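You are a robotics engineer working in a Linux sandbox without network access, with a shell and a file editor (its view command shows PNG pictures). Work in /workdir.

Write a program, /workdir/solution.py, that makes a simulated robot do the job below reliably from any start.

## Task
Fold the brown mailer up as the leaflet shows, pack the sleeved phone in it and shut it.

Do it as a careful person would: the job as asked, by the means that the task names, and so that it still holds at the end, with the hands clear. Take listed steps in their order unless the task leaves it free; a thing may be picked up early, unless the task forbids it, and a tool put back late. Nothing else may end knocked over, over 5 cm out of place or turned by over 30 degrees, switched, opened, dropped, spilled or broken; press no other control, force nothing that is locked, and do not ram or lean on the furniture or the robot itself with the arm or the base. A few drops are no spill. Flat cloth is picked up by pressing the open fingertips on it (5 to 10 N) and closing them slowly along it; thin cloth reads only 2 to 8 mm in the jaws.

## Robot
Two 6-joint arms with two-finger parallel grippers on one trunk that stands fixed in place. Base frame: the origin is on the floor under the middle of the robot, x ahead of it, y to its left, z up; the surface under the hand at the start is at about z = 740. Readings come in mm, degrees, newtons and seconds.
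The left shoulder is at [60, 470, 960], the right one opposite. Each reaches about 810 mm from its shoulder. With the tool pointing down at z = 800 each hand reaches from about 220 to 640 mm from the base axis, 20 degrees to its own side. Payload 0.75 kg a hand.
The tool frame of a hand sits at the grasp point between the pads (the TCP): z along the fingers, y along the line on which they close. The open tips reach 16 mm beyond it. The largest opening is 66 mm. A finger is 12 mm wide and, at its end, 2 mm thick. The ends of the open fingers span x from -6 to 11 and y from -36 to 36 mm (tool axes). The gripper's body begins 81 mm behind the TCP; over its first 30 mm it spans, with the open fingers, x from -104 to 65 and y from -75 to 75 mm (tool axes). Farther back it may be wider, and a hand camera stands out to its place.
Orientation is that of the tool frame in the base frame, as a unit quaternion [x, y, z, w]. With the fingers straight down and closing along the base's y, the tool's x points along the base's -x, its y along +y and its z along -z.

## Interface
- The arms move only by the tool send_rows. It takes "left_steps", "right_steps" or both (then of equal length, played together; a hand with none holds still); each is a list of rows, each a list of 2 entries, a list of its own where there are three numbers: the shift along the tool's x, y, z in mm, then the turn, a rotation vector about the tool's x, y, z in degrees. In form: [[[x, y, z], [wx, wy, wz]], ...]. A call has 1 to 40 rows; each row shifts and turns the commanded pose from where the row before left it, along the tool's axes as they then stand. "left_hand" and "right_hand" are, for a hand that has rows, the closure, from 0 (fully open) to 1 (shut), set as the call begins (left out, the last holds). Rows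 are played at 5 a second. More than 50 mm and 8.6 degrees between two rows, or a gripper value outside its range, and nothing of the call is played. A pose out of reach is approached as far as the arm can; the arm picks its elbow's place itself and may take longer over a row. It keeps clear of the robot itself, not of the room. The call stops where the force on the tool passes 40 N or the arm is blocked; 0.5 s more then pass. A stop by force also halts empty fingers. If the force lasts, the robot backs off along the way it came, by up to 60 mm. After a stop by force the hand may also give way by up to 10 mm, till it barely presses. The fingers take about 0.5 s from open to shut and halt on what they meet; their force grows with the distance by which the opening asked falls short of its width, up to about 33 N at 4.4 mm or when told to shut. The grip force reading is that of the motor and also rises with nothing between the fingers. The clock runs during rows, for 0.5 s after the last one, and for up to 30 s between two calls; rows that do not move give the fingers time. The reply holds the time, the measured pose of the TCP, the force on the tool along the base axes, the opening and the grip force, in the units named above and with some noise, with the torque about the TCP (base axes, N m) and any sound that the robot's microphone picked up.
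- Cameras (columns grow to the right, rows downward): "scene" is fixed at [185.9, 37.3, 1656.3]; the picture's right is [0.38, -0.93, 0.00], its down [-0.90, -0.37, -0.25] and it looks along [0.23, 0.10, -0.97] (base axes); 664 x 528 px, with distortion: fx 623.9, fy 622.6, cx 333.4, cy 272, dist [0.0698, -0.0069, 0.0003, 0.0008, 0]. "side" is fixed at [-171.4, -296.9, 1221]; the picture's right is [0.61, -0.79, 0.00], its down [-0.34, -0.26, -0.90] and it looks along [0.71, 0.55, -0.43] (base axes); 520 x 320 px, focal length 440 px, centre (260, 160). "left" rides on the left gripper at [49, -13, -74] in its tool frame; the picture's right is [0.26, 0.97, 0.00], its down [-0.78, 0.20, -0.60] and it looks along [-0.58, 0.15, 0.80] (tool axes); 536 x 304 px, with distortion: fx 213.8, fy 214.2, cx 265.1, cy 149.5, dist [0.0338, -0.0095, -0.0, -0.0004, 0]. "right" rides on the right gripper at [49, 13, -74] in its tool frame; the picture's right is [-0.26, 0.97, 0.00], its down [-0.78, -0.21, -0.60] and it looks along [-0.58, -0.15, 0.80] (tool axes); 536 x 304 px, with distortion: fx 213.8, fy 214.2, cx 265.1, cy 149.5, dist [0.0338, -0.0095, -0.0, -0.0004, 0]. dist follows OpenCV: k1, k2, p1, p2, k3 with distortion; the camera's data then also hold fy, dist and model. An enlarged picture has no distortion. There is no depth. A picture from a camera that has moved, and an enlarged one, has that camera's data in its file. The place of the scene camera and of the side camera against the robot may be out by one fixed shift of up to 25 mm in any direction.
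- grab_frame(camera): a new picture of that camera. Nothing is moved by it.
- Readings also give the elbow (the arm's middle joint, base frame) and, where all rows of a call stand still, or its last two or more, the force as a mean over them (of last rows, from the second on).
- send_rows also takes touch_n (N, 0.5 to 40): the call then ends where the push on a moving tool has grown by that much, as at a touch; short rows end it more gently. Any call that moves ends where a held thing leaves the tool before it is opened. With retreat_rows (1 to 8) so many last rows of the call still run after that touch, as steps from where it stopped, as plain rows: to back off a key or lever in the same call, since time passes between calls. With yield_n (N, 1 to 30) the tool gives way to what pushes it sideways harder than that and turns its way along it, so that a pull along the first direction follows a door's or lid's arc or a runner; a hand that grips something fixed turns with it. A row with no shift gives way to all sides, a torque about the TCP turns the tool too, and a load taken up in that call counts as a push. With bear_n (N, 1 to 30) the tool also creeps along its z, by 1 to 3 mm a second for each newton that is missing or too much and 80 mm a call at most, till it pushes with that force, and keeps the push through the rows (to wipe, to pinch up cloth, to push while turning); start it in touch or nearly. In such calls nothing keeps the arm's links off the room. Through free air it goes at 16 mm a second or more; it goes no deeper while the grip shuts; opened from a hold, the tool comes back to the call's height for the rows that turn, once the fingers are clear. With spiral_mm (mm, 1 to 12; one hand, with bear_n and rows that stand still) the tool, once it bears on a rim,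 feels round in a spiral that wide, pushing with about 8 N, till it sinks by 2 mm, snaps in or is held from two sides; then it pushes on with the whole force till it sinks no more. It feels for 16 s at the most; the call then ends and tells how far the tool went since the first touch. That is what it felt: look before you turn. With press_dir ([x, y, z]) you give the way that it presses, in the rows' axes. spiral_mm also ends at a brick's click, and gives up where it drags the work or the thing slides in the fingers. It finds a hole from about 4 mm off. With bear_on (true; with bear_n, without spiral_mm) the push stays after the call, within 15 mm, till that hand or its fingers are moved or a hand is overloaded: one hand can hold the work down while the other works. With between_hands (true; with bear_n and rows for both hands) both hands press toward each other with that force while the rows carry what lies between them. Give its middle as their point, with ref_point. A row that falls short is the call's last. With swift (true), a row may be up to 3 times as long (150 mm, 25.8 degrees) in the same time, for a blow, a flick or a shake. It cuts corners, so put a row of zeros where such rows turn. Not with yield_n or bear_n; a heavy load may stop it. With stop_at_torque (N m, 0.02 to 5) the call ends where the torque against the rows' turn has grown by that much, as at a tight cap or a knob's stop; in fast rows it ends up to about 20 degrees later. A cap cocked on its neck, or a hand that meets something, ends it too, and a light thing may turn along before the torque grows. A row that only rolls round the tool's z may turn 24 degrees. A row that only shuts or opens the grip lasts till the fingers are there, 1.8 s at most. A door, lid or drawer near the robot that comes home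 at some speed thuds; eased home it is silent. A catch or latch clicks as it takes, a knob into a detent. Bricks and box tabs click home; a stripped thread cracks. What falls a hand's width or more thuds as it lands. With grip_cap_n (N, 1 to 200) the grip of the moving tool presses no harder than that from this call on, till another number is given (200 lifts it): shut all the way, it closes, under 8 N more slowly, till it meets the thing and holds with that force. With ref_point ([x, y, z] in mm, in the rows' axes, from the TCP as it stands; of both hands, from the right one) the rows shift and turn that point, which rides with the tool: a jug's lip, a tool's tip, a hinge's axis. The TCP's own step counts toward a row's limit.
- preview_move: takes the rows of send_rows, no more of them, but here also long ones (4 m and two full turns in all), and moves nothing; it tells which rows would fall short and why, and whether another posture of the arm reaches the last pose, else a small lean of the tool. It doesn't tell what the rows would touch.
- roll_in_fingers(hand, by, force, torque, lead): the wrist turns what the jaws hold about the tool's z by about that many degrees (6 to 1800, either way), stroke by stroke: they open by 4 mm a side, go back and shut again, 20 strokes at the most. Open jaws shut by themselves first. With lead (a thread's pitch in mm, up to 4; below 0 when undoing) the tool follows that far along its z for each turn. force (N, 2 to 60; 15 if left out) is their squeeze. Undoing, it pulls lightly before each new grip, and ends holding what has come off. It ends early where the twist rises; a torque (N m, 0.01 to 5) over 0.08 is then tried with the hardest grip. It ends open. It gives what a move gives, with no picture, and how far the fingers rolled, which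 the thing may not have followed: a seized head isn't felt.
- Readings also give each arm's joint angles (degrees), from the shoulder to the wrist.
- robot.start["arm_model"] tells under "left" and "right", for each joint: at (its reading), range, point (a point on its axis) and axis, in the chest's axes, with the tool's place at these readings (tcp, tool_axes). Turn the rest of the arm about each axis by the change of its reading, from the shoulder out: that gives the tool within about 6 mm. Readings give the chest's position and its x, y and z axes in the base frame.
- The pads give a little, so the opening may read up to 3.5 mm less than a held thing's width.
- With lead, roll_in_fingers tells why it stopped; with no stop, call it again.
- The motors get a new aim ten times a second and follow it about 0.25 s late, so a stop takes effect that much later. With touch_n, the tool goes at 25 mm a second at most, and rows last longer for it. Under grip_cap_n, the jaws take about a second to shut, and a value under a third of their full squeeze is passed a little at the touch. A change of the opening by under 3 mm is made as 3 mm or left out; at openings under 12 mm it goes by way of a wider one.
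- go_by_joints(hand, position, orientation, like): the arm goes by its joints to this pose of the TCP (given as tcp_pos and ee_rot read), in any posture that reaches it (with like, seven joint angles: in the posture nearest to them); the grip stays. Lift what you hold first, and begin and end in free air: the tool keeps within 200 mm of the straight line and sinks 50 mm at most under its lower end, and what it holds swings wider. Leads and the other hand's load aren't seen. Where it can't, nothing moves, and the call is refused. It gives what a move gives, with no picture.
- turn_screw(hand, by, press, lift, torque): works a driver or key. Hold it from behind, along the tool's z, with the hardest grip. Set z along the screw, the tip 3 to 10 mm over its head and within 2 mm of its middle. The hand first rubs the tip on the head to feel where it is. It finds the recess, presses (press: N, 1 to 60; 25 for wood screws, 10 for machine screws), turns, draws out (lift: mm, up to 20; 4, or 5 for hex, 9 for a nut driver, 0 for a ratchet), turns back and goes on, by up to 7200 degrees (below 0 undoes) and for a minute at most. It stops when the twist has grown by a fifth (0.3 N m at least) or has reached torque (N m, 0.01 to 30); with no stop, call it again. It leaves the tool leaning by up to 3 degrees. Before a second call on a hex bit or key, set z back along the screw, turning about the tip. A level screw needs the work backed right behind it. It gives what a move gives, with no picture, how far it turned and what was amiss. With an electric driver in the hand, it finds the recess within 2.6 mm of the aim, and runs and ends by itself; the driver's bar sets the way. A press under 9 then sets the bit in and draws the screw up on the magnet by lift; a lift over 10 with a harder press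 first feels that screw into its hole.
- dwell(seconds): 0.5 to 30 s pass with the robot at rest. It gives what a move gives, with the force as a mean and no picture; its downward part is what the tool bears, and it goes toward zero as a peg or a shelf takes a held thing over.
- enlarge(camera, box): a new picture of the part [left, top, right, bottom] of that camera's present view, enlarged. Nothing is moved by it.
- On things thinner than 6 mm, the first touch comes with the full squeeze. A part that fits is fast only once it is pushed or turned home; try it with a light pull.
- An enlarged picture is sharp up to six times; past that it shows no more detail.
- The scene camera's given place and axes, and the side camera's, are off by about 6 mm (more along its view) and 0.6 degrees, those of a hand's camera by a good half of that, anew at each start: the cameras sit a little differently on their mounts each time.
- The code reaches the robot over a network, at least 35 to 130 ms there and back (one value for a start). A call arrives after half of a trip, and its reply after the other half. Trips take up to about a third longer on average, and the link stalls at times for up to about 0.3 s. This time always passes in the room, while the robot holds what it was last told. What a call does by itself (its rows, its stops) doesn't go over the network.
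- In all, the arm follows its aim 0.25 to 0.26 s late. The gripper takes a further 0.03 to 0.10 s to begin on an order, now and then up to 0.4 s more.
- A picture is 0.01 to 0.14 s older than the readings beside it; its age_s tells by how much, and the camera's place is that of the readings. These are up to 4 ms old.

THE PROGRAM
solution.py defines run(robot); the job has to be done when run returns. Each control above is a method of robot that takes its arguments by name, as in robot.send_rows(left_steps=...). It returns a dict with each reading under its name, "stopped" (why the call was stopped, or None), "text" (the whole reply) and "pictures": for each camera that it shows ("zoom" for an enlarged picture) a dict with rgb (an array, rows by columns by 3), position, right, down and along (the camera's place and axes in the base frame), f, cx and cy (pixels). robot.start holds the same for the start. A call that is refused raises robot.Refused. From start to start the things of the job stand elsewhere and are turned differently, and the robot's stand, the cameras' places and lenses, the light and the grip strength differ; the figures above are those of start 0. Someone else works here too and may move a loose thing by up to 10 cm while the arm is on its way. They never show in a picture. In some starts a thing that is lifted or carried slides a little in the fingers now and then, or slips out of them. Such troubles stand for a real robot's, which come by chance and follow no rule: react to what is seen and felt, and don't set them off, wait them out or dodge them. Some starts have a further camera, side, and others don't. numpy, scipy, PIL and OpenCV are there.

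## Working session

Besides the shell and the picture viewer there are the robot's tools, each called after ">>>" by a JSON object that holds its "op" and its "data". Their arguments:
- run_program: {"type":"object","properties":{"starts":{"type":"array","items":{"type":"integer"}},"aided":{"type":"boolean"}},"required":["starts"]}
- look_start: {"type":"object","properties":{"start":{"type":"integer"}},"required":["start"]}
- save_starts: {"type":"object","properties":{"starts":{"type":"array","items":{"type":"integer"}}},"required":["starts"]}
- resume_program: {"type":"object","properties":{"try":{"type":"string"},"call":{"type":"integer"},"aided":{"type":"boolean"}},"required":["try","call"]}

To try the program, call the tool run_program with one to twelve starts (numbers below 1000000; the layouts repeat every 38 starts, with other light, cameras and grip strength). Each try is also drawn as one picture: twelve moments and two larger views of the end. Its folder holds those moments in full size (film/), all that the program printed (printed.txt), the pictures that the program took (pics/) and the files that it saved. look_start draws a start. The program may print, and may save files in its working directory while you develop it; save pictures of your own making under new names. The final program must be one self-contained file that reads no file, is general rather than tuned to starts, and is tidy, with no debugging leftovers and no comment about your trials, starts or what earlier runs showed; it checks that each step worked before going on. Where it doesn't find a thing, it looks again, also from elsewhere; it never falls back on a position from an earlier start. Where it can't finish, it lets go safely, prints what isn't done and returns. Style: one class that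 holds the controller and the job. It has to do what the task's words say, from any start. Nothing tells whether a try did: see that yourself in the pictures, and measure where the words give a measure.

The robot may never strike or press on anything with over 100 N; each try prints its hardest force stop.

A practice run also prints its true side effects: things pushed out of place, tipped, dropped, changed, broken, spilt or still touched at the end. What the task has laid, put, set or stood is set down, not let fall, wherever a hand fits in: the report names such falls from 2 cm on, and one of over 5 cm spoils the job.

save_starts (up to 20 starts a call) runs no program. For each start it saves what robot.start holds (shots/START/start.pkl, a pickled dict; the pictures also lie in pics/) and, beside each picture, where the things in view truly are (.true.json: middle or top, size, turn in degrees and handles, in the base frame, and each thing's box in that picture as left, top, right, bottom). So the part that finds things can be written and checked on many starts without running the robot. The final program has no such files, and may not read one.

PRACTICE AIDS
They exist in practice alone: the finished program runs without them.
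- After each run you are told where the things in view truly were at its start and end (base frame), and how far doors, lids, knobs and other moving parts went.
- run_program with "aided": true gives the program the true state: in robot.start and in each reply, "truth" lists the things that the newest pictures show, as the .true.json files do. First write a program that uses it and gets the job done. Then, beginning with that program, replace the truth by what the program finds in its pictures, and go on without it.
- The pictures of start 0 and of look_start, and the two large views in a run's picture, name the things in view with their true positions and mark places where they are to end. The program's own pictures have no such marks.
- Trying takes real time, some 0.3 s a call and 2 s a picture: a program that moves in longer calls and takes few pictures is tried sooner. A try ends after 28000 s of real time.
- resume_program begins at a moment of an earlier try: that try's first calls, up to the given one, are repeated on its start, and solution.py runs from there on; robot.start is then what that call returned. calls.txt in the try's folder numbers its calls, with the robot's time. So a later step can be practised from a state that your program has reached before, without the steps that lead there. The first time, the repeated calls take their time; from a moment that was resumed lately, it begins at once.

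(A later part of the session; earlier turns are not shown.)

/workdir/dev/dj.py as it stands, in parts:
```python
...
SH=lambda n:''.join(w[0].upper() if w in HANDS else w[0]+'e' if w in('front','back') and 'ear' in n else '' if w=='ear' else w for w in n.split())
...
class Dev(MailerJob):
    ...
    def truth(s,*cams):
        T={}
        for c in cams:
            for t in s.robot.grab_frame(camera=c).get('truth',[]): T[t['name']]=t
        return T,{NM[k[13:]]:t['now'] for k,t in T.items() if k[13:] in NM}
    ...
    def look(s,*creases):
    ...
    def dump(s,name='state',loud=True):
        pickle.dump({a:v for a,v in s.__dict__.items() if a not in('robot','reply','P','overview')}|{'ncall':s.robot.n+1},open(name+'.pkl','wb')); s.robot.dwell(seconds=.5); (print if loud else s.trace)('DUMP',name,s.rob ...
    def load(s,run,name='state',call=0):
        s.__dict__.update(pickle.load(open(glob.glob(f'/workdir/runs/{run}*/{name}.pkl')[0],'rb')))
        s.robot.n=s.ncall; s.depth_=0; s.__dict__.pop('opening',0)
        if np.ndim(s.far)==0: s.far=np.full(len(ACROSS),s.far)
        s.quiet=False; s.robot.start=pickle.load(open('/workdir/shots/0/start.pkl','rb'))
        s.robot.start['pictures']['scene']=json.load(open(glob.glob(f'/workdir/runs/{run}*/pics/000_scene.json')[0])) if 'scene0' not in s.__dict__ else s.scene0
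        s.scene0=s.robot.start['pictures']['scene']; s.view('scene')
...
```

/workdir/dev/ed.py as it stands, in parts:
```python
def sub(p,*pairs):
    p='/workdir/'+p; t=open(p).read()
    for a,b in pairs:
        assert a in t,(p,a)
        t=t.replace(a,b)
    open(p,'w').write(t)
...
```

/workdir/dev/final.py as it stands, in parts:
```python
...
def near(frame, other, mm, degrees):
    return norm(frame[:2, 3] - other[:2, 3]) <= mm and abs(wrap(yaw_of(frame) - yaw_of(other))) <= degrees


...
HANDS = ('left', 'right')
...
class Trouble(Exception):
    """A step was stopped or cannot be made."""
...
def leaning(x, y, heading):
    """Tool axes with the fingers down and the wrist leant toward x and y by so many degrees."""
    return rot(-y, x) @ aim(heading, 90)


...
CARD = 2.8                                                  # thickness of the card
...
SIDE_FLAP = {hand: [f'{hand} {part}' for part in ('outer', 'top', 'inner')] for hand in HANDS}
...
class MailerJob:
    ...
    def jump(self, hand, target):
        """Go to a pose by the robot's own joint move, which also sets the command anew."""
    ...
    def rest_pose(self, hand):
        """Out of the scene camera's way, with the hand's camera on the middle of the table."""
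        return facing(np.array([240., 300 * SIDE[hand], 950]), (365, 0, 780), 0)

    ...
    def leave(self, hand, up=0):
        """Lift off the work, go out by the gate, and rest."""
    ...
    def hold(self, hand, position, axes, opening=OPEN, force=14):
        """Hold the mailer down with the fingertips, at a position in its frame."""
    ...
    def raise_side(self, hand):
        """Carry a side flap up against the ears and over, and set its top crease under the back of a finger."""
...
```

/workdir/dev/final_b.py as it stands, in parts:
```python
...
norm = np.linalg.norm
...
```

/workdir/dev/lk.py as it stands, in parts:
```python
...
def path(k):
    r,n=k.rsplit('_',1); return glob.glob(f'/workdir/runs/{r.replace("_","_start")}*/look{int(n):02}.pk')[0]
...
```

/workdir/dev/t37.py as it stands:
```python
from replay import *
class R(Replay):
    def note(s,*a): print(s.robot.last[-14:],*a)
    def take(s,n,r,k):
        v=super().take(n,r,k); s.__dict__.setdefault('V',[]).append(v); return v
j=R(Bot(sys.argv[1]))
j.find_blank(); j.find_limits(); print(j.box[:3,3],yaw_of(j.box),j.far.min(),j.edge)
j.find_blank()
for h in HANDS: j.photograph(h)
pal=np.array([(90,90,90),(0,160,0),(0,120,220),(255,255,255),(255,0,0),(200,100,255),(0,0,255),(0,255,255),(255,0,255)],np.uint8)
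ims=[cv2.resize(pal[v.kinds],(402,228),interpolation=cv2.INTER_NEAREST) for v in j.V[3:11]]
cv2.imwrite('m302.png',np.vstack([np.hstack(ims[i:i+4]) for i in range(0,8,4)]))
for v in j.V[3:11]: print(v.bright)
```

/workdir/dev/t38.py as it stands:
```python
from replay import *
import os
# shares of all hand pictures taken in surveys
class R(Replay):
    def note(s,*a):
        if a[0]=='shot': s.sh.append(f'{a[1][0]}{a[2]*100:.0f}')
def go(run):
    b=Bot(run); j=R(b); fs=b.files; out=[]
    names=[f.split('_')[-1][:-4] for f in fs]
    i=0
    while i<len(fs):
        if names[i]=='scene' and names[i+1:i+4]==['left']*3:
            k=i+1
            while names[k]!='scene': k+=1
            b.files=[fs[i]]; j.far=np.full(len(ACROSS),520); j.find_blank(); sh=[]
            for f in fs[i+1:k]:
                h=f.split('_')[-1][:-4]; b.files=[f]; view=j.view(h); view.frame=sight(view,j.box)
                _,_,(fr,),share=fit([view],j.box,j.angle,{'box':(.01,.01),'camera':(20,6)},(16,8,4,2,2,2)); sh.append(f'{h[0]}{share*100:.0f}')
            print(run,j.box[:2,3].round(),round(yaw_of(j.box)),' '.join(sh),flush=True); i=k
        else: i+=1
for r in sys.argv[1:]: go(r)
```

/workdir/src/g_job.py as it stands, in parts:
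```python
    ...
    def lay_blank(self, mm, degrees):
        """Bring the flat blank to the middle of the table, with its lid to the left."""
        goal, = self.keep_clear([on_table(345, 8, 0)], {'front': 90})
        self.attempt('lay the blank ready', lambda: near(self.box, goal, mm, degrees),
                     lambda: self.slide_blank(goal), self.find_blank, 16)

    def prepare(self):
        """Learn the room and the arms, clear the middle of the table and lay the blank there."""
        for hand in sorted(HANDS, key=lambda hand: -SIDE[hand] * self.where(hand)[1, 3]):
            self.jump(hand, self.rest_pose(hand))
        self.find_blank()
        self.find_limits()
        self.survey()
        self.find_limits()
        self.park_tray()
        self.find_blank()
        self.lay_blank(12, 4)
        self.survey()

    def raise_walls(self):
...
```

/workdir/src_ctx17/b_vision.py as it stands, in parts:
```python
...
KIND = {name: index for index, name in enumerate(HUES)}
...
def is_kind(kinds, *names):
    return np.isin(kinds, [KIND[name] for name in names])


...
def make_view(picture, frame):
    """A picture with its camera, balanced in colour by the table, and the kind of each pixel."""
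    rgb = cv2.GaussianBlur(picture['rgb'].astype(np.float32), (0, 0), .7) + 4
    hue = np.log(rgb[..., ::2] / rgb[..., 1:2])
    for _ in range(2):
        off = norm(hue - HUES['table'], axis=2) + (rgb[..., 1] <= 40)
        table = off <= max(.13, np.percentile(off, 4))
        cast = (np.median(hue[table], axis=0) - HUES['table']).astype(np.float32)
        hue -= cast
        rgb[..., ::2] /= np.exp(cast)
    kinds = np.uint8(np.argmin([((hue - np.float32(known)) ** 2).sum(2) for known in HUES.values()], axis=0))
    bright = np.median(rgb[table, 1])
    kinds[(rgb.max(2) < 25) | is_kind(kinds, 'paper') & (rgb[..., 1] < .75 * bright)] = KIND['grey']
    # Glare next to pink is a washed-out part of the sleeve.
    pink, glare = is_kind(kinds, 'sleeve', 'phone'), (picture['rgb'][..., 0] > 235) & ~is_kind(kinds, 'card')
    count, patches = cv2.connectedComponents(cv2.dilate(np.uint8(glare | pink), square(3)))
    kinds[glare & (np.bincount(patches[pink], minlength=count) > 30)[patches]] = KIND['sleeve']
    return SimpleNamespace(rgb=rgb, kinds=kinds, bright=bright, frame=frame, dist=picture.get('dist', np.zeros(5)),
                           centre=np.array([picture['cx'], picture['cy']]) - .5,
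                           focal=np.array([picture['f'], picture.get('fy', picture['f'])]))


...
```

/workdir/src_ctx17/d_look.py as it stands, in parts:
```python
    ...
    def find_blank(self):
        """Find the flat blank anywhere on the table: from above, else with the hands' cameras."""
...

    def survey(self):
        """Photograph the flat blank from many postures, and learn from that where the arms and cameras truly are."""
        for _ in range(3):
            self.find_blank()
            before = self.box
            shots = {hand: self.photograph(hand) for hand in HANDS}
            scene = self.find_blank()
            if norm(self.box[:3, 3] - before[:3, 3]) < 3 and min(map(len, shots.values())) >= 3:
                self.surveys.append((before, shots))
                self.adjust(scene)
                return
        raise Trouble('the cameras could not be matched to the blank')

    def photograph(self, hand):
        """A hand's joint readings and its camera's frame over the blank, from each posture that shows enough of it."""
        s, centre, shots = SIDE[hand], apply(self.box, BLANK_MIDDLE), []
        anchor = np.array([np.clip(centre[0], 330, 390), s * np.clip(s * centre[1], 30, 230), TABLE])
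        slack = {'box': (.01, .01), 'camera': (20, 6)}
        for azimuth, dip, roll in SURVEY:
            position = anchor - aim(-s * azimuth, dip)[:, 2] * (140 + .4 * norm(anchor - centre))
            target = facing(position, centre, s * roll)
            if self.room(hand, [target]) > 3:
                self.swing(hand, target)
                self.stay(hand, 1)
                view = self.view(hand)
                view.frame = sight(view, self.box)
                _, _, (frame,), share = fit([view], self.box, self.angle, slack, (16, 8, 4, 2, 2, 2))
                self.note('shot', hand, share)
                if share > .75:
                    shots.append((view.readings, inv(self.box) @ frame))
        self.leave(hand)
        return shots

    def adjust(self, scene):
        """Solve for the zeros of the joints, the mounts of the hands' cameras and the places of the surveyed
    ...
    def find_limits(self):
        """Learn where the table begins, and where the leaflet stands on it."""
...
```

```bash
cd /workdir/dev; cp -r ../src ../src_ctx18; cat > e1.py <<'EOF'
from ed import *
sub('src/b_vision.py',
("""    # Glare next to pink is a washed-out part of the sleeve.
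""","""    # Card so bright that its red is clipped still has less blue than paper.
    kinds[is_kind(kinds, 'paper') & (picture['rgb'][..., 0] > 245) & (hue[..., 1] < -.235)] = KIND['card']
    # Glare next to pink is a washed-out part of the sleeve.
"""))
sub('src/d_look.py',
('''    def survey(self):
        """Photograph the flat blank from many postures, and learn from that where the arms and cameras truly are."""
        for _ in range(3):
            self.find_blank()
            before = self.box
            shots = {hand: self.photograph(hand) for hand in HANDS}
            scene = self.find_blank()
            if norm(self.box[:3, 3] - before[:3, 3]) < 3 and min(map(len, shots.values())) >= 3:
                self.surveys.append((before, shots))
                self.adjust(scene)
                return
        raise Trouble('the cameras could not be matched to the blank')

    def photograph(self, hand):
''','''    def survey(self, fewest):
        """Photograph the flat blank from many postures, and learn from that where the arms and cameras truly are.
        A hand with few good shots takes more from farther off."""
        self.find_blank()
        shots = {hand: [] for hand in HANDS}
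        for distance in (140, 190, 235, 165):
            before = self.box
            for hand in HANDS:
                if len(shots[hand]) < 3:
                    shots[hand] += self.photograph(hand, distance)
            scene = self.find_blank()
            if not near(self.box, before, 3, 1):
                shots = {hand: [] for hand in HANDS}
            elif min(map(len, shots.values())) >= 3:
                break
        if min(map(len, shots.values())) < fewest:
            raise Trouble('the cameras could not be matched to the blank')
        self.surveys.append((self.box, shots))
        self.adjust(scene)

    def photograph(self, hand, distance):
'''),
("(140 + .4 * norm(anchor - centre))","(distance + .4 * norm(anchor - centre))"))
sub('src/g_job.py',
("""        self.survey()
        self.find_limits()
""","""        self.survey(1)
        self.find_limits()
"""),
("""        self.lay_blank(12, 4)
        self.survey()
""","""        self.lay_blank(12, 4)
        self.survey(3)
"""))
EOF
python3 e1.py; time python3 t38.py 121_start302 121_start295 121_start303
```

```text
121_start302 [308. 221.] 37 l60 l70 l91 l88 l68 l42 l64 r98 r98 r99 r95 r94 r94 r98
121_start302 [308. 221.] 37 l58 l70 l92 l89 l69 l49 l65 r97 r98 r99 r96 r94 r94 r98
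121_start302 [308. 221.] 37 l59 l68 l90 l88 l57 l43 l62 r98 r98 r99 r95 r95 r94 r97
121_start295 [478.  62.] 1 l100 l98 l99 l99 l96 l98 r100 r99 r100 r98 r99 r99
121_start295 [387.  -2.] 2 l100 l100 l99 l91 l79 l77 l36 r99 r100 r100 r100 r99 r98 r99
121_start303 [386. 248.] -83 l100 l100 l99 l95 l96 l100 l100 r98 r99 r95 r98 r100 r98 r98
121_start303 [368. -10.] -2 l100 l99 l100 l95 l87 l95 l82 r99 r99 r99 r100 r99 r98 r100
real	0m46.821s
user	0m46.523s
sys	0m0.324s
```

```bash
cd /workdir/dev; cat ../runs/127_start296/printed.txt | head -40; ls ../runs/121_start296; cat rp.py; sed -n '555,565p' ../runs/121_start296/calls.txt | cut -c1-150
```

```text
leant [91.7 -8.6 13.9] w 11.2 g 7.0 Fz 3.0 [90.5, 68.3, 111.5] 0
pinched [92.5 -8.6 13.4] w 9.0 g 17.5 Fz 3.3 [90.5, 67.9, 112.1] 0
rocked [91.5 -8.3 13.5] w 9.0 g 17.3 Fz -4.0 [90.5, 60.9, 118.6] 0
back [91.8 -8.  13.7] w 8.5 g 16.2 Fz 2.3 [90.5, 66.5, 113.4] 0
pulled 12 [92.1 -7.7 12.6] w 8.7 g 16.9 Fz 16.6 [90.4, 67.3, 112.7] 0
pulled 9 [92.1 -7.7 12.5] w 8.7 g 16.5 Fz 17.2 [90.4, 67.8, 112.2] 0
loose [ 89.4 -10.2  16.5] w 13.9 g 0.9 Fz -4.6 [89.5, 64.1, 109.3] 0
regrip [91.2 -9.  17.7] w 8.2 g 28.6 Fz 0.1 [90.3, 65.5, 114.4] 0
pulled [92.  -9.7  7.7] w 8.4 g 29.6 Fz 11.7 [90.5, 68.6, 111.4] 0
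loose [89.7 -9.5 17.8] w 14.8 g 1.4 Fz -3.9 [89.6, 62.6, 110.9] 0
regrip [90.8 -7.9 18.4] w 9.2 g 4.0 Fz 0.0 [90.3, 63.6, 116.1] 0
pulled [92.  -9.6  3.7] w 9.3 g 5.1 Fz 7.2 [90.4, 64.0, 115.7] 0
loose [89.8 -9.7 17.2] w 14.5 g 0.6 Fz -3.9 [89.7, 63.3, 110.9] 0
regrip [90.8 -9.3 17.2] w 9.0 g 6.2 Fz 0.7 [90.3, 64.0, 115.7] 0
pulled [ 92.  -10.2   3.4] w 9.2 g 6.5 Fz 10.3 [90.4, 64.9, 114.9] 0
opened [94.  -9.1  3.7] w 25.3 g 0.0 Fz 9.0 [89.3, 62.1, 109.0] 0
up [ 93.5 -14.1  59.7] w 65.2 g 0.1 Fz -5.1 [52.2, 40.1, 67.8] 0
calls.txt
film
film.png
l1.pkl
l10.pkl
l11.pkl
l12.pkl
l13.pkl
l14.pkl
l15.pkl
l16.pkl
l2.pkl
l3.pkl
l4.pkl
l5.pkl
l6.pkl
l7.pkl
l8.pkl
l9.pkl
pics
printed.txt
solution.py
"""replay an unrecorded unaided run from its pictures alone: python3 rp.py RUN ; dumps lN.pkl (ncall = the look's last call)"""
from dry import *
from replay import Bot
import sys,os
class End(BaseException): pass
class RP(Dry):
    commands=MailerJob.commands; play=MailerJob.play; quiet=True
    def __init__(s,run):
        s.bot=Bot(run); super().__init__(None); s.robot=s.bot; s.n=0
        s.calls=[int(l.split()[0]) for l in open(s.bot.dir+'/calls.txt') if 'grab' in l or 'enlarge' in l]; s.total=len(s.bot.files)
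        s.bot.start.update({h+'_opening':66 for h in HANDS}); s.reply=s.bot.start
    def dbg(s,*a,**k): pass
    def note(s,*a): pass
    def take(s,n,r,k): return MailerJob.take(s,n,r,k)
    def adjust(s,sc): MailerJob.adjust(s,sc)
    def find_thing(s,*a): return MailerJob.find_thing(s,*a)
    def check_still(s):
        if s.bot.files[0].endswith('scene.png') and not s.bot.files[1].endswith('zoom.png'): s.view('scene')
    def seat_tabs(s,h): super().seat_tabs(h); s.clicks=2
    def attempt(s,what,*a): was=getattr(s,'what',''); s.what=what; MailerJob.attempt(s,what,*a); s.what=was
    def look(s,*c):
        if not s.bot.files: raise End
        old=dict(s.angle); MailerJob.look(s,*c); s.n+=1; call=s.calls[s.total-len(s.bot.files)-1]
        print(s.n,call,s.what,f'{s.share:.2f}',s.box[:2,3].round(),round(yaw_of(s.box),1),' '.join(f'{SH(k)} {v:.0f}' for k,v in s.angle.items() if k in c or k in('front','back') or abs(v-old[k])>3),flush=True)
        pickle.dump({k:v for k,v in s.__dict__.items() if k in('zero','mount','scene_frame','far','edge','box','angle','fixed','tray','tray_place','tray_moved','phone','surveys')}|{'ncall':call},open(f'{s.bot.dir}/l{s.n}.pkl','wb'))
j=RP(sys.argv[1])
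try:
    for st in j.ALL: getattr(j,st)()
except (End,IndexError,Trouble) as e: print('end',repr(e))
555 1085.1 s send_rows
556 1089.8 s send_rows
557 1090.6 s go_by_joints
558 1090.7 s grab_frame
559 1090.9 s enlarge
560 1091.0 s enlarge
561 1097.7 s send_rows
562 1099.6 s send_rows
563 1099.7 s grab_frame
564 1101.6 s send_rows
565 1103.2 s send_rows
```

```bash
cd /workdir/dev; sed -i 's/j.photograph(h)/j.photograph(h,140)/' t37.py; python3 t37.py 121_start302 | tail -12
cat > ../solution.py <<'EOF'
import sys; sys.path.insert(0,'/workdir/dev')
from dj import *
def run(robot):
    j=Dev(robot); j.load('121_start296','l15')
    for h in HANDS: j.jump(h,j.rest_pose(h))
    T,a=j.truth('scene'); print({SH(k):v for k,v in a.items()}); print({SH(k):round(v) for k,v in j.angle.items()})
    j.angle['right top']=0; j.angle['right inner']=15; j.angle['right outer']=0
    j.look('right inner')
    j.dump('a')
    j.hold('left', (-32, -8, CARD), leaning(-22, -5, -90), 0)
    j.raise_side('right')
    j.leave('left',10)
    j.look(*SIDE_FLAP['right'])
    T,a=j.truth('scene'); print({SH(k):v for k,v in a.items()})
    j.dump('b')
EOF
```

```text
/052_right.png shot right 0.9528795811518325
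/056_right.png shot right 0.9438202247191011
/060_right.png shot right 0.9388888888888889
/065_right.png shot right 0.98
234.419
249.31801
216.39473
229.25824
248.25159
249.1756
176.36314
183.6591
```

View /workdir/dev/m302.png

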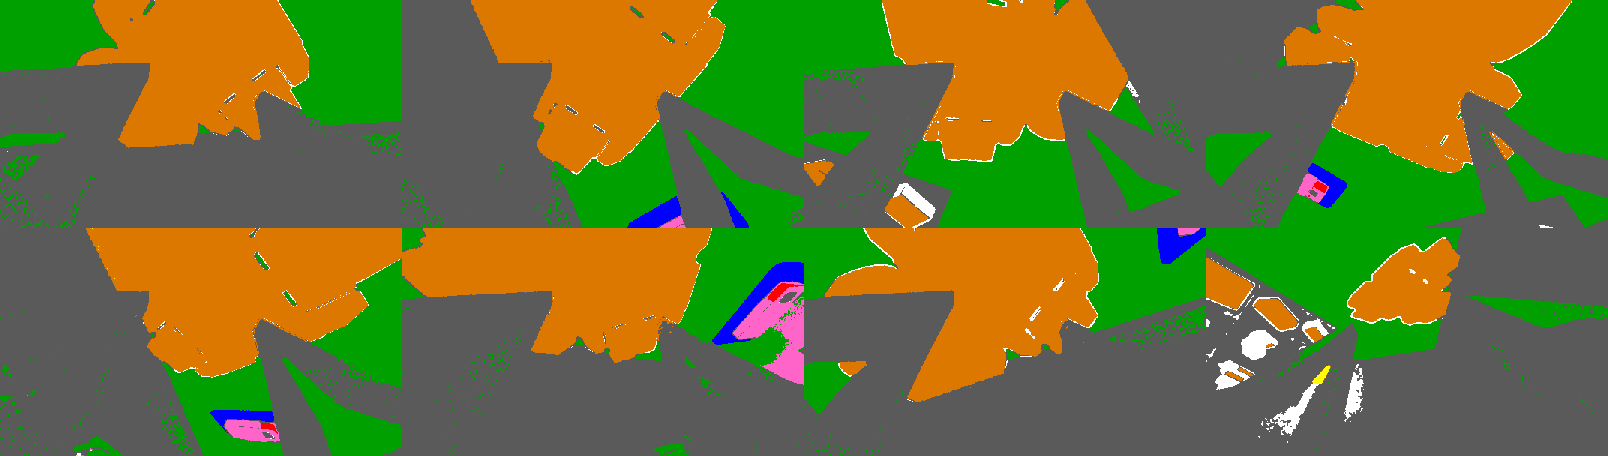

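>>> {"op": "resume_program", "data": {"try": "121_start296", "call": 560, "aided": true}}

```text
start 296: the program ran to its end; ended at 1194 s after 62 calls; force stops 0; side effects: rb tray was pushed out of place; picture: runs/128_start296/film.png
truly, at the start (base frame, mm): brown mailer middle [432.0, 128.0, 741.0], turned -49.0 degrees; sleeved phone middle [473.0, -127.0, 756.0], turned -89.0 degrees; brown mailer inside top [435.0, 131.0, 743.0], turned -49.0 degrees; brown mailer left outer wall middle [357.0, 216.0, 741.0], turned to 0.0 degrees (shut 90.0, open 0.0); brown mailer left wall top middle [340.0, 236.0, 741.0], turned to 0.0 degrees (shut 90.0, open 0.0); blue parts tray middle [473.0, -127.0, 745.0], turned -89.0 degrees; brown mailer left inner wall middle [323.0, 255.0, 741.0], turned to 0.0 degrees (shut 90.0, open 0.0); brown mailer left back ear middle [416.0, 263.0, 741.0], turned to 0.0 degrees (shut 90.0, open 0.0); brown mailer left front ear middle [301.0, 165.0, 741.0], turned to -0.0 degrees (shut 90.0, open 0.0); brown mailer right front ear middle [449.0, -6.0, 741.0], turned to -0.0 degrees (shut 90.0, open 0.0); brown mailer back wall middle [490.0, 178.0, 741.0], turned to -0.0 degrees (shut 90.0, open 0.0); brown mailer front wall middle [374.0, 79.0, 741.0], turned to 0.0 degrees (shut 90.0, open 0.0); brown mailer left lid wing middle [485.0, 302.0, 741.0], turned to 0.0 degrees (shut 90.0, open 0.0); brown mailer lid middle [547.0, 227.0, 741.0], turned to -0.0 degrees (shut 90.0, open 0.0); brown mailer right outer wall middle [508.0, 40.0, 741.0], turned to 0.0 degrees (shut 90.0, open 0.0); brown mailer right wall top middle [524.0, 21.0, 741.0], turned to 0.0 degrees (shut 90.0, open 0.0)
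truly, at the end (base frame, mm): brown mailer middle [357.0, 38.0, 741.0], turned -91.0 degrees; sleeved phone middle [406.0, -290.0, 756.0], turned -89.0 degrees; brown mailer inside top [361.0, 38.0, 743.0], turned -91.0 degrees; brown mailer left inner wall middle [359.0, 205.0, 742.0], turned to -0.0 degrees (shut 90.0, open 0.0); blue parts tray middle [406.0, -290.0, 745.0], turned -89.0 degrees; brown mailer left front ear middle [326.0, 131.0, 764.0], turned to 83.4 degrees (shut 90.0, open 0.0); brown mailer left wall top middle [359.0, 180.0, 742.0], turned to 0.4 degrees (shut 90.0, open 0.0); brown mailer left lid wing middle [429.0, 135.0, 840.0], turned to 0.1 degrees (shut 90.0, open 0.0); brown mailer left outer wall middle [358.0, 154.0, 742.0], turned to 0.2 degrees (shut 90.0, open 0.0); brown mailer right inner wall middle [355.0, -83.0, 798.0], turned to 36.2 degrees (shut 90.0, open 0.0); brown mailer left back ear middle [393.0, 130.0, 766.0], turned to 84.5 degrees (shut 90.0, open 0.0); brown mailer right wall top middle [355.0, -90.0, 774.0], turned to 34.3 degrees (shut 90.0, open 0.0); brown mailer right front ear middle [324.0, -54.0, 764.0], turned to 83.9 degrees (shut 90.0, open 0.0); brown mailer right lid wing middle [426.0, -61.0, 840.0], turned to 0.2 degrees (shut 90.0, open 0.0); brown mailer right outer wall middle [355.0, -72.0, 756.0], turned to 40.5 degrees (shut 90.0, open 0.0); brown mailer tuck flap middle [434.0, 37.0, 908.0], turned to 16.3 degrees (shut 90.0, open 0.0)
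truly, parts that move: brown mailer left outer wall turns from 90 (shut) to 0 (open) degrees: 0 at the start, -0.1 to 0.5 on the way, 0.2 at the end; brown mailer left wall top turns from 90 (shut) to 0 (open) degrees: 0 at the start, 0 to 0.5 on the way, 0.4 at the end; brown mailer left inner wall turns from 90 (shut) to 0 (open) degrees: 0 at the start, 0 to 0 on the way, -0 at the end; brown mailer left back ear turns from 90 (shut) to 0 (open) degrees: 0 at the start, -19.5 to 151.2 on the way, 84.5 at the end; brown mailer left front ear turns from 90 (shut) to 0 (open) degrees: -0 at the start, -50.6 to 148.4 on the way, 83.4 at the end; brown mailer right front ear turns from 90 (shut) to 0 (open) degrees: -0 at the start, -50.6 to 146.9 on the way, 83.9 at the end; brown mailer back wall turns from 90 (shut) to 0 (open) degrees: -0 at the start, -0.1 to 144.8 on the way, 80.2 at the end; brown mailer front wall turns from 90 (shut) to 0 (open) degrees: 0 at the start, 0 to 152 on the way, 87.8 at the end
.2, 'Rfe': 83.9, 'Rbe': 83.3} [357.0, 39.0, 741.0] -91.0 0
bend pt [185.3 -14.8   7.7] err [ 0.5 -0.6 -0.8] w 29.5 g 0.1 F [ 2.6 -3.   3.8] oF [-3.2 -1.4 18.7] {} [357.0, 39.0, 741.0] -91.0 0
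bend pt [174.7 -13.5   4.9] err [ 1.5  0.1 -1.6] w 29.8 g 0.6 F [ 5.  -3.4  3.5] oF [-1.7 -1.2 18.5] {'Rtop': 1.3} [357.0, 39.0, 741.0] -91.0 0
under pt [174.7 -13.5   4.9] err [ 1.5  0.1 -1.6] w 29.8 g 0.6 F [ 5.  -3.4  3.5] oF [-1.7 -1.2 18.5] {} [357.0, 39.0, 741.0] -91.0 0
bend pt [143.  -15.   57.1] err [-0.9 -1.1 -1.3] w 29.8 g 0.7 F [ 1.5  0.  -5. ] oF [-2.3  0.1 18.4] {'Rinner': 34.7, 'Rtop': 7.2, 'Router': 38.6} [357.0, 39.0, 741.0] -91.0 0
bend pt [ 97.  -15.6  76.5] err [-0.9 -2.5 -1.3] w 29.7 g 0.1 F [ 6.2 -3.7  3. ] oF [-1.5 -1.2 18.4] {'Rfe': 88.0, 'Router': 76.5, 'Rbe': 85.5} [357.0, 39.0, 741.0] -91.0 0
bend pt [ 68.4 -14.9  62.7] err [ 0.4 -2.8 -4.4] w 29.5 g 0.1 F [ 7.4 -4.8  3.9] oF [-0.8  0.5 19.1] {'Rinner': 53.1, 'Rtop': 19.7, 'Rfe': 90.2, 'Router': 90.7, 'Rbe': 90.9} [357.0, 39.0, 741.0] -91.0 0
bend pt [ 63.  -13.3  44. ] err [ 1.7 -1.8 -4. ] w 29.4 g 0.0 F [ 3.2 -1.   5.6] oF [-0.   0.3 18.1] {'Rinner': 81.4, 'Rtop': 31.3} [357.0, 39.0, 741.0] -91.0 0
there pt [ 62.9 -13.3  43.8] err [ 2.7 -1.2 -4.7] w 29.2 g 0.0 F [ 5.9 -2.1  6.1] oF [-0.2  1.6 19.3] {} [357.0, 39.0, 741.0] -91.0 0
bend pt [ 78.2 -13.8  60.9] err [0.4 0.6 0.4] w 28.5 g 0.0 F [-2.   3.4 10.9] oF [-0.6  0.6 18. ] {'Rinner': 77.6, 'Router': 89.4, 'front': 87.8, 'Rbe': 89.6} [357.0, 39.0, 741.0] -91.0 0
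bend pt [ 79.3 -14.   62.2] err [-0.1  2.7  4.8] w 28.3 g 0.1 F [-2.9  3.7 12.3] oF [-0.5  1.  18.3] {'Rinner': 73.8} [357.0, 39.0, 741.0] -91.0 0
borne pt [ 82.2 -13.8  59. ] err [ 3.3  0.6 -3.9] w 26.8 g 0.0 F [-0.7  4.7 23. ] oF [-1.3 -0.3 17.2] {'Rinner': 47.0, 'Rtop': 65.5, 'Rfe': 88.6, 'Router': 82.3, 'Rbe': 87.2} [357.0, 39.0, 741.0] -91.0 0
held pt [ 82.5 -14.4  58.5] err [ 3.7  0.  -4.6] w 26.8 g 0.0 F [-2.9  3.9 22.6] oF [-1.7 -0.9 17. ] {'Rinner': 41.1, 'Rtop': 72.1, 'back': 80.1} [356.0, 39.0, 741.0] -91.0 0
off pt [144.7 -14.3  98.3] err [ 1.6 -0.2 -2.5] w 29.5 g 0.0 F [-5.4  4.3 -5.2] oF [-2.4 -1.5 18. ] {'Rinner': 36.2, 'Rtop': 34.3, 'Rfe': 84.0, 'Router': 40.3, 'Rbe': 83.7} [356.0, 39.0, 741.0] -91.0 0
LOOK2 0.98 [354.  39.] -90.9 e[-0.5 -2.8] -0.2 Router 40/40 Rtop 41/34 Rinner 30/36
{'Linner': -0.0, 'Lfe': 83.4, 'Ltop': 0.4, 'Lwing': 0.1, 'Louter': 0.2, 'Rinner': 36.2, 'Lbe': 84.5, 'Rtop': 34.3, 'Rfe': 83.9, 'Rwing': 0.2, 'Router': 40.5, 'tuck': 16.3}
DUMP b 622
```

```bash
cd /workdir; head -12 runs/128_start296/printed.txt | cut -c1-330; ls runs/*/out.txt | tail -50 | tr '\n' ' '; echo; grep -h "Rtop\|Ltop" runs/1*/out.txt | grep LOOK | cut -c1-140 | head -70
```

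```text
{'Linner': -0.0, 'Lfe': 83.4, 'Ltop': 0.4, 'Lwing': 0.1, 'Louter': 0.3, 'Lbe': 84.5, 'Rinner': 24.1, 'Rtop': 0.9, 'Rfe': 83.9, 'front': 89.0, 'Rwing': 0.2, 'tuck': 16.4}
{'base': 0, 'front': 90, 'back': 77, 'lid': 0, 'tuck': 15, 'Louter': 0, 'Ltop': 0, 'Linner': 0, 'Lfe': 83, 'Lbe': 84, 'Lwing': 0, 'Router': 0, 'Rtop': 46, 'Rinner': -29, 'Rfe': 85, 'Rbe': 84, 'Rwing': 0}
LOOK1 0.97 [353.  42.] -90.7 e[-0.7 -2.6] 0.1 Rinner 24/24
DUMP a 568
bend pt [198.  -13.8   8.8] err [-0.8  0.2 -1.4] w 29.5 g 0.0 F [ 2.8 -3.6  3.3] oF [-2.  -0.  18.6] {'Rinner': 24.1, 'Lfe': 83.4, 'front': 89.0, 'Lbe': 84.5, 'back': 77.2, 'Rfe': 83.9, 'Rbe': 83.3} [357.0, 39.0, 741.0] -91.0 0
bend pt [185.3 -14.8   7.7] err [ 0.5 -0.6 -0.8] w 29.5 g 0.1 F [ 2.6 -3.   3.8] oF [-3.2 -1.4 18.7] {} [357.0, 39.0, 741.0] -91.0 0
bend pt [174.7 -13.5   4.9] err [ 1.5  0.1 -1.6] w 29.8 g 0.6 F [ 5.  -3.4  3.5] oF [-1.7 -1.2 18.5] {'Rtop': 1.3} [357.0, 39.0, 741.0] -91.0 0
under pt [174.7 -13.5   4.9] err [ 1.5  0.1 -1.6] w 29.8 g 0.6 F [ 5.  -3.4  3.5] oF [-1.7 -1.2 18.5] {} [357.0, 39.0, 741.0] -91.0 0
bend pt [143.  -15.   57.1] err [-0.9 -1.1 -1.3] w 29.8 g 0.7 F [ 1.5  0.  -5. ] oF [-2.3  0.1 18.4] {'Rinner': 34.7, 'Rtop': 7.2, 'Router': 38.6} [357.0, 39.0, 741.0] -91.0 0
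bend pt [ 97.  -15.6  76.5] err [-0.9 -2.5 -1.3] w 29.7 g 0.1 F [ 6.2 -3.7  3. ] oF [-1.5 -1.2 18.4] {'Rfe': 88.0, 'Router': 76.5, 'Rbe': 85.5} [357.0, 39.0, 741.0] -91.0 0
bend pt [ 68.4 -14.9  62.7] err [ 0.4 -2.8 -4.4] w 29.5 g 0.1 F [ 7.4 -4.8  3.9] oF [-0.8  0.5 19.1] {'Rinner': 53.1, 'Rtop': 19.7, 'Rfe': 90.2, 'Router': 90.7, 'Rbe': 90.9} [357.0, 39.0, 741.0] -91.0 0
bend pt [ 63.  -13.3  44. ] err [ 1.7 -1.8 -4. ] w 29.4 g 0.0 F [ 3.2 -1.   5.6] oF [-0.   0.3 18.1] {'Rinner': 81.4, 'Rtop': 31.3} [357.0, 39.0, 741.0] -91.0 0
runs/083_start45/out.txt runs/083_start46/out.txt runs/085_start44/out.txt runs/086_start47/out.txt runs/086_start48/out.txt runs/086_start49/out.txt runs/086_start50/out.txt runs/092_start51/out.txt runs/092_start52/out.txt runs/092_start53/out.txt runs/092_start54/out.txt runs/094_start55/out.txt runs/094_start56/out.txt runs/094_start57/out.txt runs/094_start58/out.txt runs/094_start59/out.txt runs/094_start60/out.txt runs/097_start67/out.txt runs/097_start68/out.txt runs/097_start69/out.txt runs/097_start70/out.txt runs/097_start71/out.txt runs/097_start72/out.txt runs/097_start73/out.txt runs/097_start74/out.txt runs/097_start75/out.txt runs/104_start109/out.txt runs/104_start76/out.txt runs/104_start77/out.txt runs/104_start78/out.txt runs/104_start79/out.txt runs/104_start95/out.txt runs/105_start147/out.txt runs/105_start80/out.txt runs/105_start81/out.txt runs/105_start82/out.txt runs/105_start83/out.txt runs/105_start84/out.txt runs/106_start117/out.txt runs/106_start119/out.txt runs/106_start120/out.txt runs/106_start122/out.txt runs/106_start133/out.txt runs/106_start185/out.txt runs/108_start153/out.txt runs/108_start161/out.txt runs/108_start163/out.txt runs/108_start223/out.txt runs/112_start236/out.txt runs/122_start296/out.txt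 
LOOK13 0.96 [346.  47.] -90.8 e[ 1.5 -0.3] 0.2 Router 2 Rtop -16/0 Rinner 29/14
LOOK14 0.94 [347.  44.] -90.8 e[ 0.9 -0.8] 0.1 back 87 Router 51/51 Rtop 48/58 Rinner 29/16
LOOK15 0.96 [348.  42.] -90.7 e[ 1.7 -0.8] 0.1 Router 89 Rtop 99/94 Rinner 63
LOOK16 0.96 [348.  40.] -90.8 e[ 1.1 -0.6] 0.4 Rtop 90/95
LOOK18 0.96 [352.  -8.] -89.8 e[ 1.1 -0.6] 0.4 Louter -1/-0 Ltop 14/-0 Linner -1/15
LOOK19 0.97 [353.  -4.] -89.6 e[ 0.8 -0.7] 0.3 Louter 52/51 Ltop 51/58 Linner 24/16
LOOK20 0.96 [351.  -7.] -89.3 e[ 0.5 -1. ] 0.4 Louter 90/89 Ltop 96/93 Linner 60/86 Lbe 83/89 Rtop 90/95 Rinner 90/84
LOOK21 0.95 [351.  -2.] -89.5 e[ 0.8 -0.5] 0.2 Ltop 90/95 Rinner 90/84
LOOK22 0.93 [364.  -5.] -90.0 e[ 0.7 -0.4] 0.3 Ltop 90/95 Rinner 90/85
LOOK13 0.98 [349.  54.] -90.9 e[ 0.4 -0.1] -0.0 Router 0 Rtop -4/-1 Rinner 12/10
LOOK15 0.96 [352.  42.] -90.4 e[ 0.3 -0.2] 0.0 Router -0 Rtop 40/1 Rinner -22/25
LOOK16 0.97 [352.  40.] -90.5 e[ 0.8 -0.3] -0.2 Router 45/44 Rtop 47/46 Rinner 45/46
LOOK17 0.97 [353.  38.] -90.7 e[ 0.6 -0.3] -0.1 back 89 Router 89/89 Rtop 80/85 Rinner 85
LOOK18 0.97 [352.  36.] -90.9 e[ 0.6 -0.2] 0.4 Rtop 90/95
LOOK20 0.98 [350.  -6.] -88.8 e[ 1.  -0.3] 0.1 Louter -0/-0 Ltop 7/-0 Linner 5/13
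LOOK21 0.98 [350.  -3.] -88.8 e[ 0.3 -0.3] -0.0 Louter 52/51 Ltop 47/58 Linner 26/14
LOOK22 0.98 [350.  -4.] -88.5 e[ 0.4 -0.3] -0.0 Louter 91/89 Ltop 77/94 Linner 58/85
LOOK13 0.98 [346.  52.] -90.8 e[ 0.8 -0.9] -0.3 Router -1 Rtop 5/-1 Rinner 5/10
LOOK14 0.96 [347.  48.] -90.9 e[ 0.5 -0.9] 0.3 back 87 Router 51 Rtop 51/58 Rinner 26/16
LOOK15 0.98 [347.  45.] -91.0 e[ 1.2 -1.2] 0.3 back 90 Router 91 Rtop 106/93 Rinner 48
LOOK16 0.98 [346.  42.] -90.7 e[ 0.5 -0.6] 0.6 Rtop 90/95
LOOK18 0.98 [350.  -4.] -89.8 e[ 0.5 -1.2] 0.3 Louter 1/0 Ltop -19/-0 Linner 32/14
LOOK19 0.97 [352.  -2.] -89.7 e[ 0.5 -1. ] 0.2 Louter 53/51 Ltop 40/58 Linner 35/15
LOOK20 0.98 [351.  -6.] -90.0 e[ 0.  -1.6] 0.1 Louter 90/89 Ltop 97/91 Linner 60/88 Rtop 90/95 Rinner 90/84
LOOK21 0.98 [351.  -3.] -89.7 e[ 0.  -1.1] 0.0 Ltop 90/95 Rinner 90/84
LOOK22 0.98 [361.  -6.] -90.0 e[-0.1 -1.1] 0.4 Ltop 90/95 Rinner 90/84
LOOK14 0.99 [348.  48.] -91.1 e[-0.   1.1] 0.1 Router -0 Rtop 6/-1 Rinner 3/12
LOOK15 0.96 [348.  44.] -91.3 e[0.2 0.7] -0.1 back 86 Router 43/45 Rtop 65/52 Rinner 5/15
LOOK16 0.98 [350.  42.] -91.3 e[0.2 0.3] 0.0 Router 90 Rtop 103/93 Rinner 53 Rfe 81/89
LOOK17 0.99 [350.  40.] -91.7 e[0.5 0.4] 0.1 Rtop 90/95
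LOOK19 0.99 [355.  -8.] -90.2 e[0.1 0. ] 0.1 Louter -0/0 Ltop 4/-0 Linner 9/14
LOOK20 0.99 [355.  -5.] -90.0 e[-0.2 -0. ] 0.3 Louter 52/51 Ltop 52/58 Linner 23/16
LOOK21 0.98 [355.  -7.] -90.4 e[ 0.7 -0.5] -0.1 Louter 92/89 Ltop 104/94 Linner 54/86 Rtop 90/95 Rinner 90/84
LOOK22 0.97 [354.  -4.] -90.9 e[ 0.5 -0.2] 0.1 Ltop 90/95 Rinner 90/84
LOOK13 0.96 [342.  43.] -90.3 e[ 0.6 -1.1] -0.1 Router -1 Rtop 9/-0 Rinner 4/15
LOOK14 0.95 [342.  39.] -90.4 e[ 0.6 -0.2] 0.2 back 86 Router 48/50 Rtop 65/56 Rinner 11/17
LOOK15 0.97 [344.  37.] -90.2 e[ 0.7 -0.3] 0.3 back 89 Router 89/89 Rtop 128/94 Rinner 49
LOOK16 0.97 [344.  37.] -90.2 e[ 0.6 -0.3] 0.3 Rtop 90/95
LOOK18 0.97 [350. -11.] -88.7 e[ 1.  -0.8] 0.2 Louter -0/-0 Ltop -0/-1 Linner 8/10
LOOK19 0.96 [351. -18.] -88.8 e[ 1.2 -0.9] 0.4 Louter -1/-0 Ltop 34/-0 Linner -18/22
LOOK20 0.94 [350. -16.] -88.7 e[ 0.4 -1. ] 0.2 Louter 56/50 Ltop -8/54 Linner 87/26
LOOK21 0.97 [349. -18.] -88.7 e[ 0.7 -0.9] 0.2 Louter 91/89 Ltop 114/93 Linner 70/86 Rtop 90/95 Rinner 90/84
LOOK22 0.97 [349. -15.] -88.5 e[ 0.4 -0.6] 0.1 Ltop 90/95 Rtop 90/95 Rinner 90/84
LOOK23 0.96 [362.  -6.] -89.7 e[ 0.3 -1. ] 0.2 Ltop 90/95 Rtop 90/95 Rinner 90/84
LOOK13 0.99 [345.  45.] -90.0 e[ 1.2 -0.4] -0.2 Router 0 Rtop -11/-0 Rinner 24/13
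LOOK14 0.98 [345.  42.] -90.1 e[ 0.8 -0.7] -0.1 back 87 Router 51/51 Rtop 45/58 Rinner 30/15
LOOK15 0.97 [347.  40.] -90.1 e[ 0.5 -0.5] 0.5 Router 91 Rtop 101/92 Rinner 54
LOOK16 0.97 [347.  37.] -90.3 e[ 0.8 -0.5] 0.3 Rtop 90/95
LOOK17 0.98 [348.   2.] -89.6 e[ 0.8 -0.9] 0.1 Rtop 90/95
LOOK18 0.97 [351.  -4.] -88.9 e[ 0.6 -0.5] -0.2 Louter -0/-0 Ltop 2/-0 Linner 11/13
LOOK19 0.97 [351.  -3.] -88.7 e[ 1.3 -1.1] -0.0 Louter 52/50 Ltop 53/56 Linner 19/14
LOOK20 0.98 [349.  -6.] -88.4 e[ 0.4 -1. ] 0.0 Louter 90/89 Ltop 124/93 Linner 58/86 Lbe 84/89 Rinner 90/84
LOOK21 0.98 [349.  -3.] -88.1 e[ 0.4 -0.8] -0.0 Ltop 90/95 Rinner 90/84
LOOK22 0.97 [363.  -6.] -89.8 e[ 0.2 -0.8] -0.2 Ltop 90/95 Rinner 90/84
LOOK14 0.97 [345.  41.] -90.2 e[-0.2  0. ] 0.3 Router 1 Rtop -6/0 Rinner 19/14
LOOK15 0.97 [347.  37.] -90.2 e[-0.2  0.3] 0.2 back 85 Router 50/51 Rtop 55/56 Rinner 19/15
LOOK16 0.98 [347.  35.] -90.2 e[0.3 0.1] 0.1 back 88 Router 90/89 Rtop 100/95 Rinner 63/84 Rfe 83/89
LOOK19 0.98 [350.  -5.] -89.5 e[0.2 0.2] 0.2 Louter 1/-0 Ltop -8/0 Linner 20/13 Rinner 90/84
LOOK20 0.97 [350.  -2.] -89.3 e[-0.2 -0.2] 0.1 Louter 51/51 Ltop 37/58 Linner 38/14 Rinner 90/84
LOOK21 0.97 [350.  -2.] -89.6 e[-0.4 -0.2] -0.2 Louter 90/89 Ltop 122/94 Linner 61/85 Rtop 90/95 Rinner 90/84
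LOOK22 0.96 [349.   1.] -89.6 e[-0.5 -0.1] 0.1 Ltop 90/95 Rinner 90/84
LOOK23 0.98 [365.  -5.] -89.8 e[-0.3  0. ] -0.1 Ltop 90/95 Rinner 90/84
LOOK14 0.98 [350.  45.] -91.7 e[-0.   0.5] 0.0 Router 2 Rtop -26/-0 Rinner 37/13
LOOK15 0.95 [352.  41.] -91.6 e[0.4 0.4] 0.1 back 85 Router 51/51 Rtop 61/54 Rinner 10/17
LOOK16 0.99 [355.  39.] -91.3 e[0.4 0.5] 0.2 back 88 Router 90/89 Rtop 99/95 Rinner 66
LOOK17 0.99 [355.  37.] -91.4 e[0.1 0.4] -0.0 Rtop 90/95
LOOK19 0.99 [351. -15.] -89.0 e[0.9 0.1] 0.3 Louter -0/-0 Ltop -0/-1 Linner 9/11 Rinner 90/84
LOOK20 0.97 [352. -12.] -88.9 e[ 0.4 -0.3] 0.1 Louter 58/51 Ltop -1/56 Linner 72/16 Rinner 90/85
LOOK21 0.98 [351. -13.] -89.0 e[ 0.1 -0.5] 0.1 Louter 90/89 Ltop 113/94 Linner 71/86 Rtop 90/95 Rinner 90/84
LOOK22 0.98 [351. -11.] -89.2 e[-0.  -0.2] -0.1 Ltop 90/95 Rtop 90/95 Rinner 90/84
```

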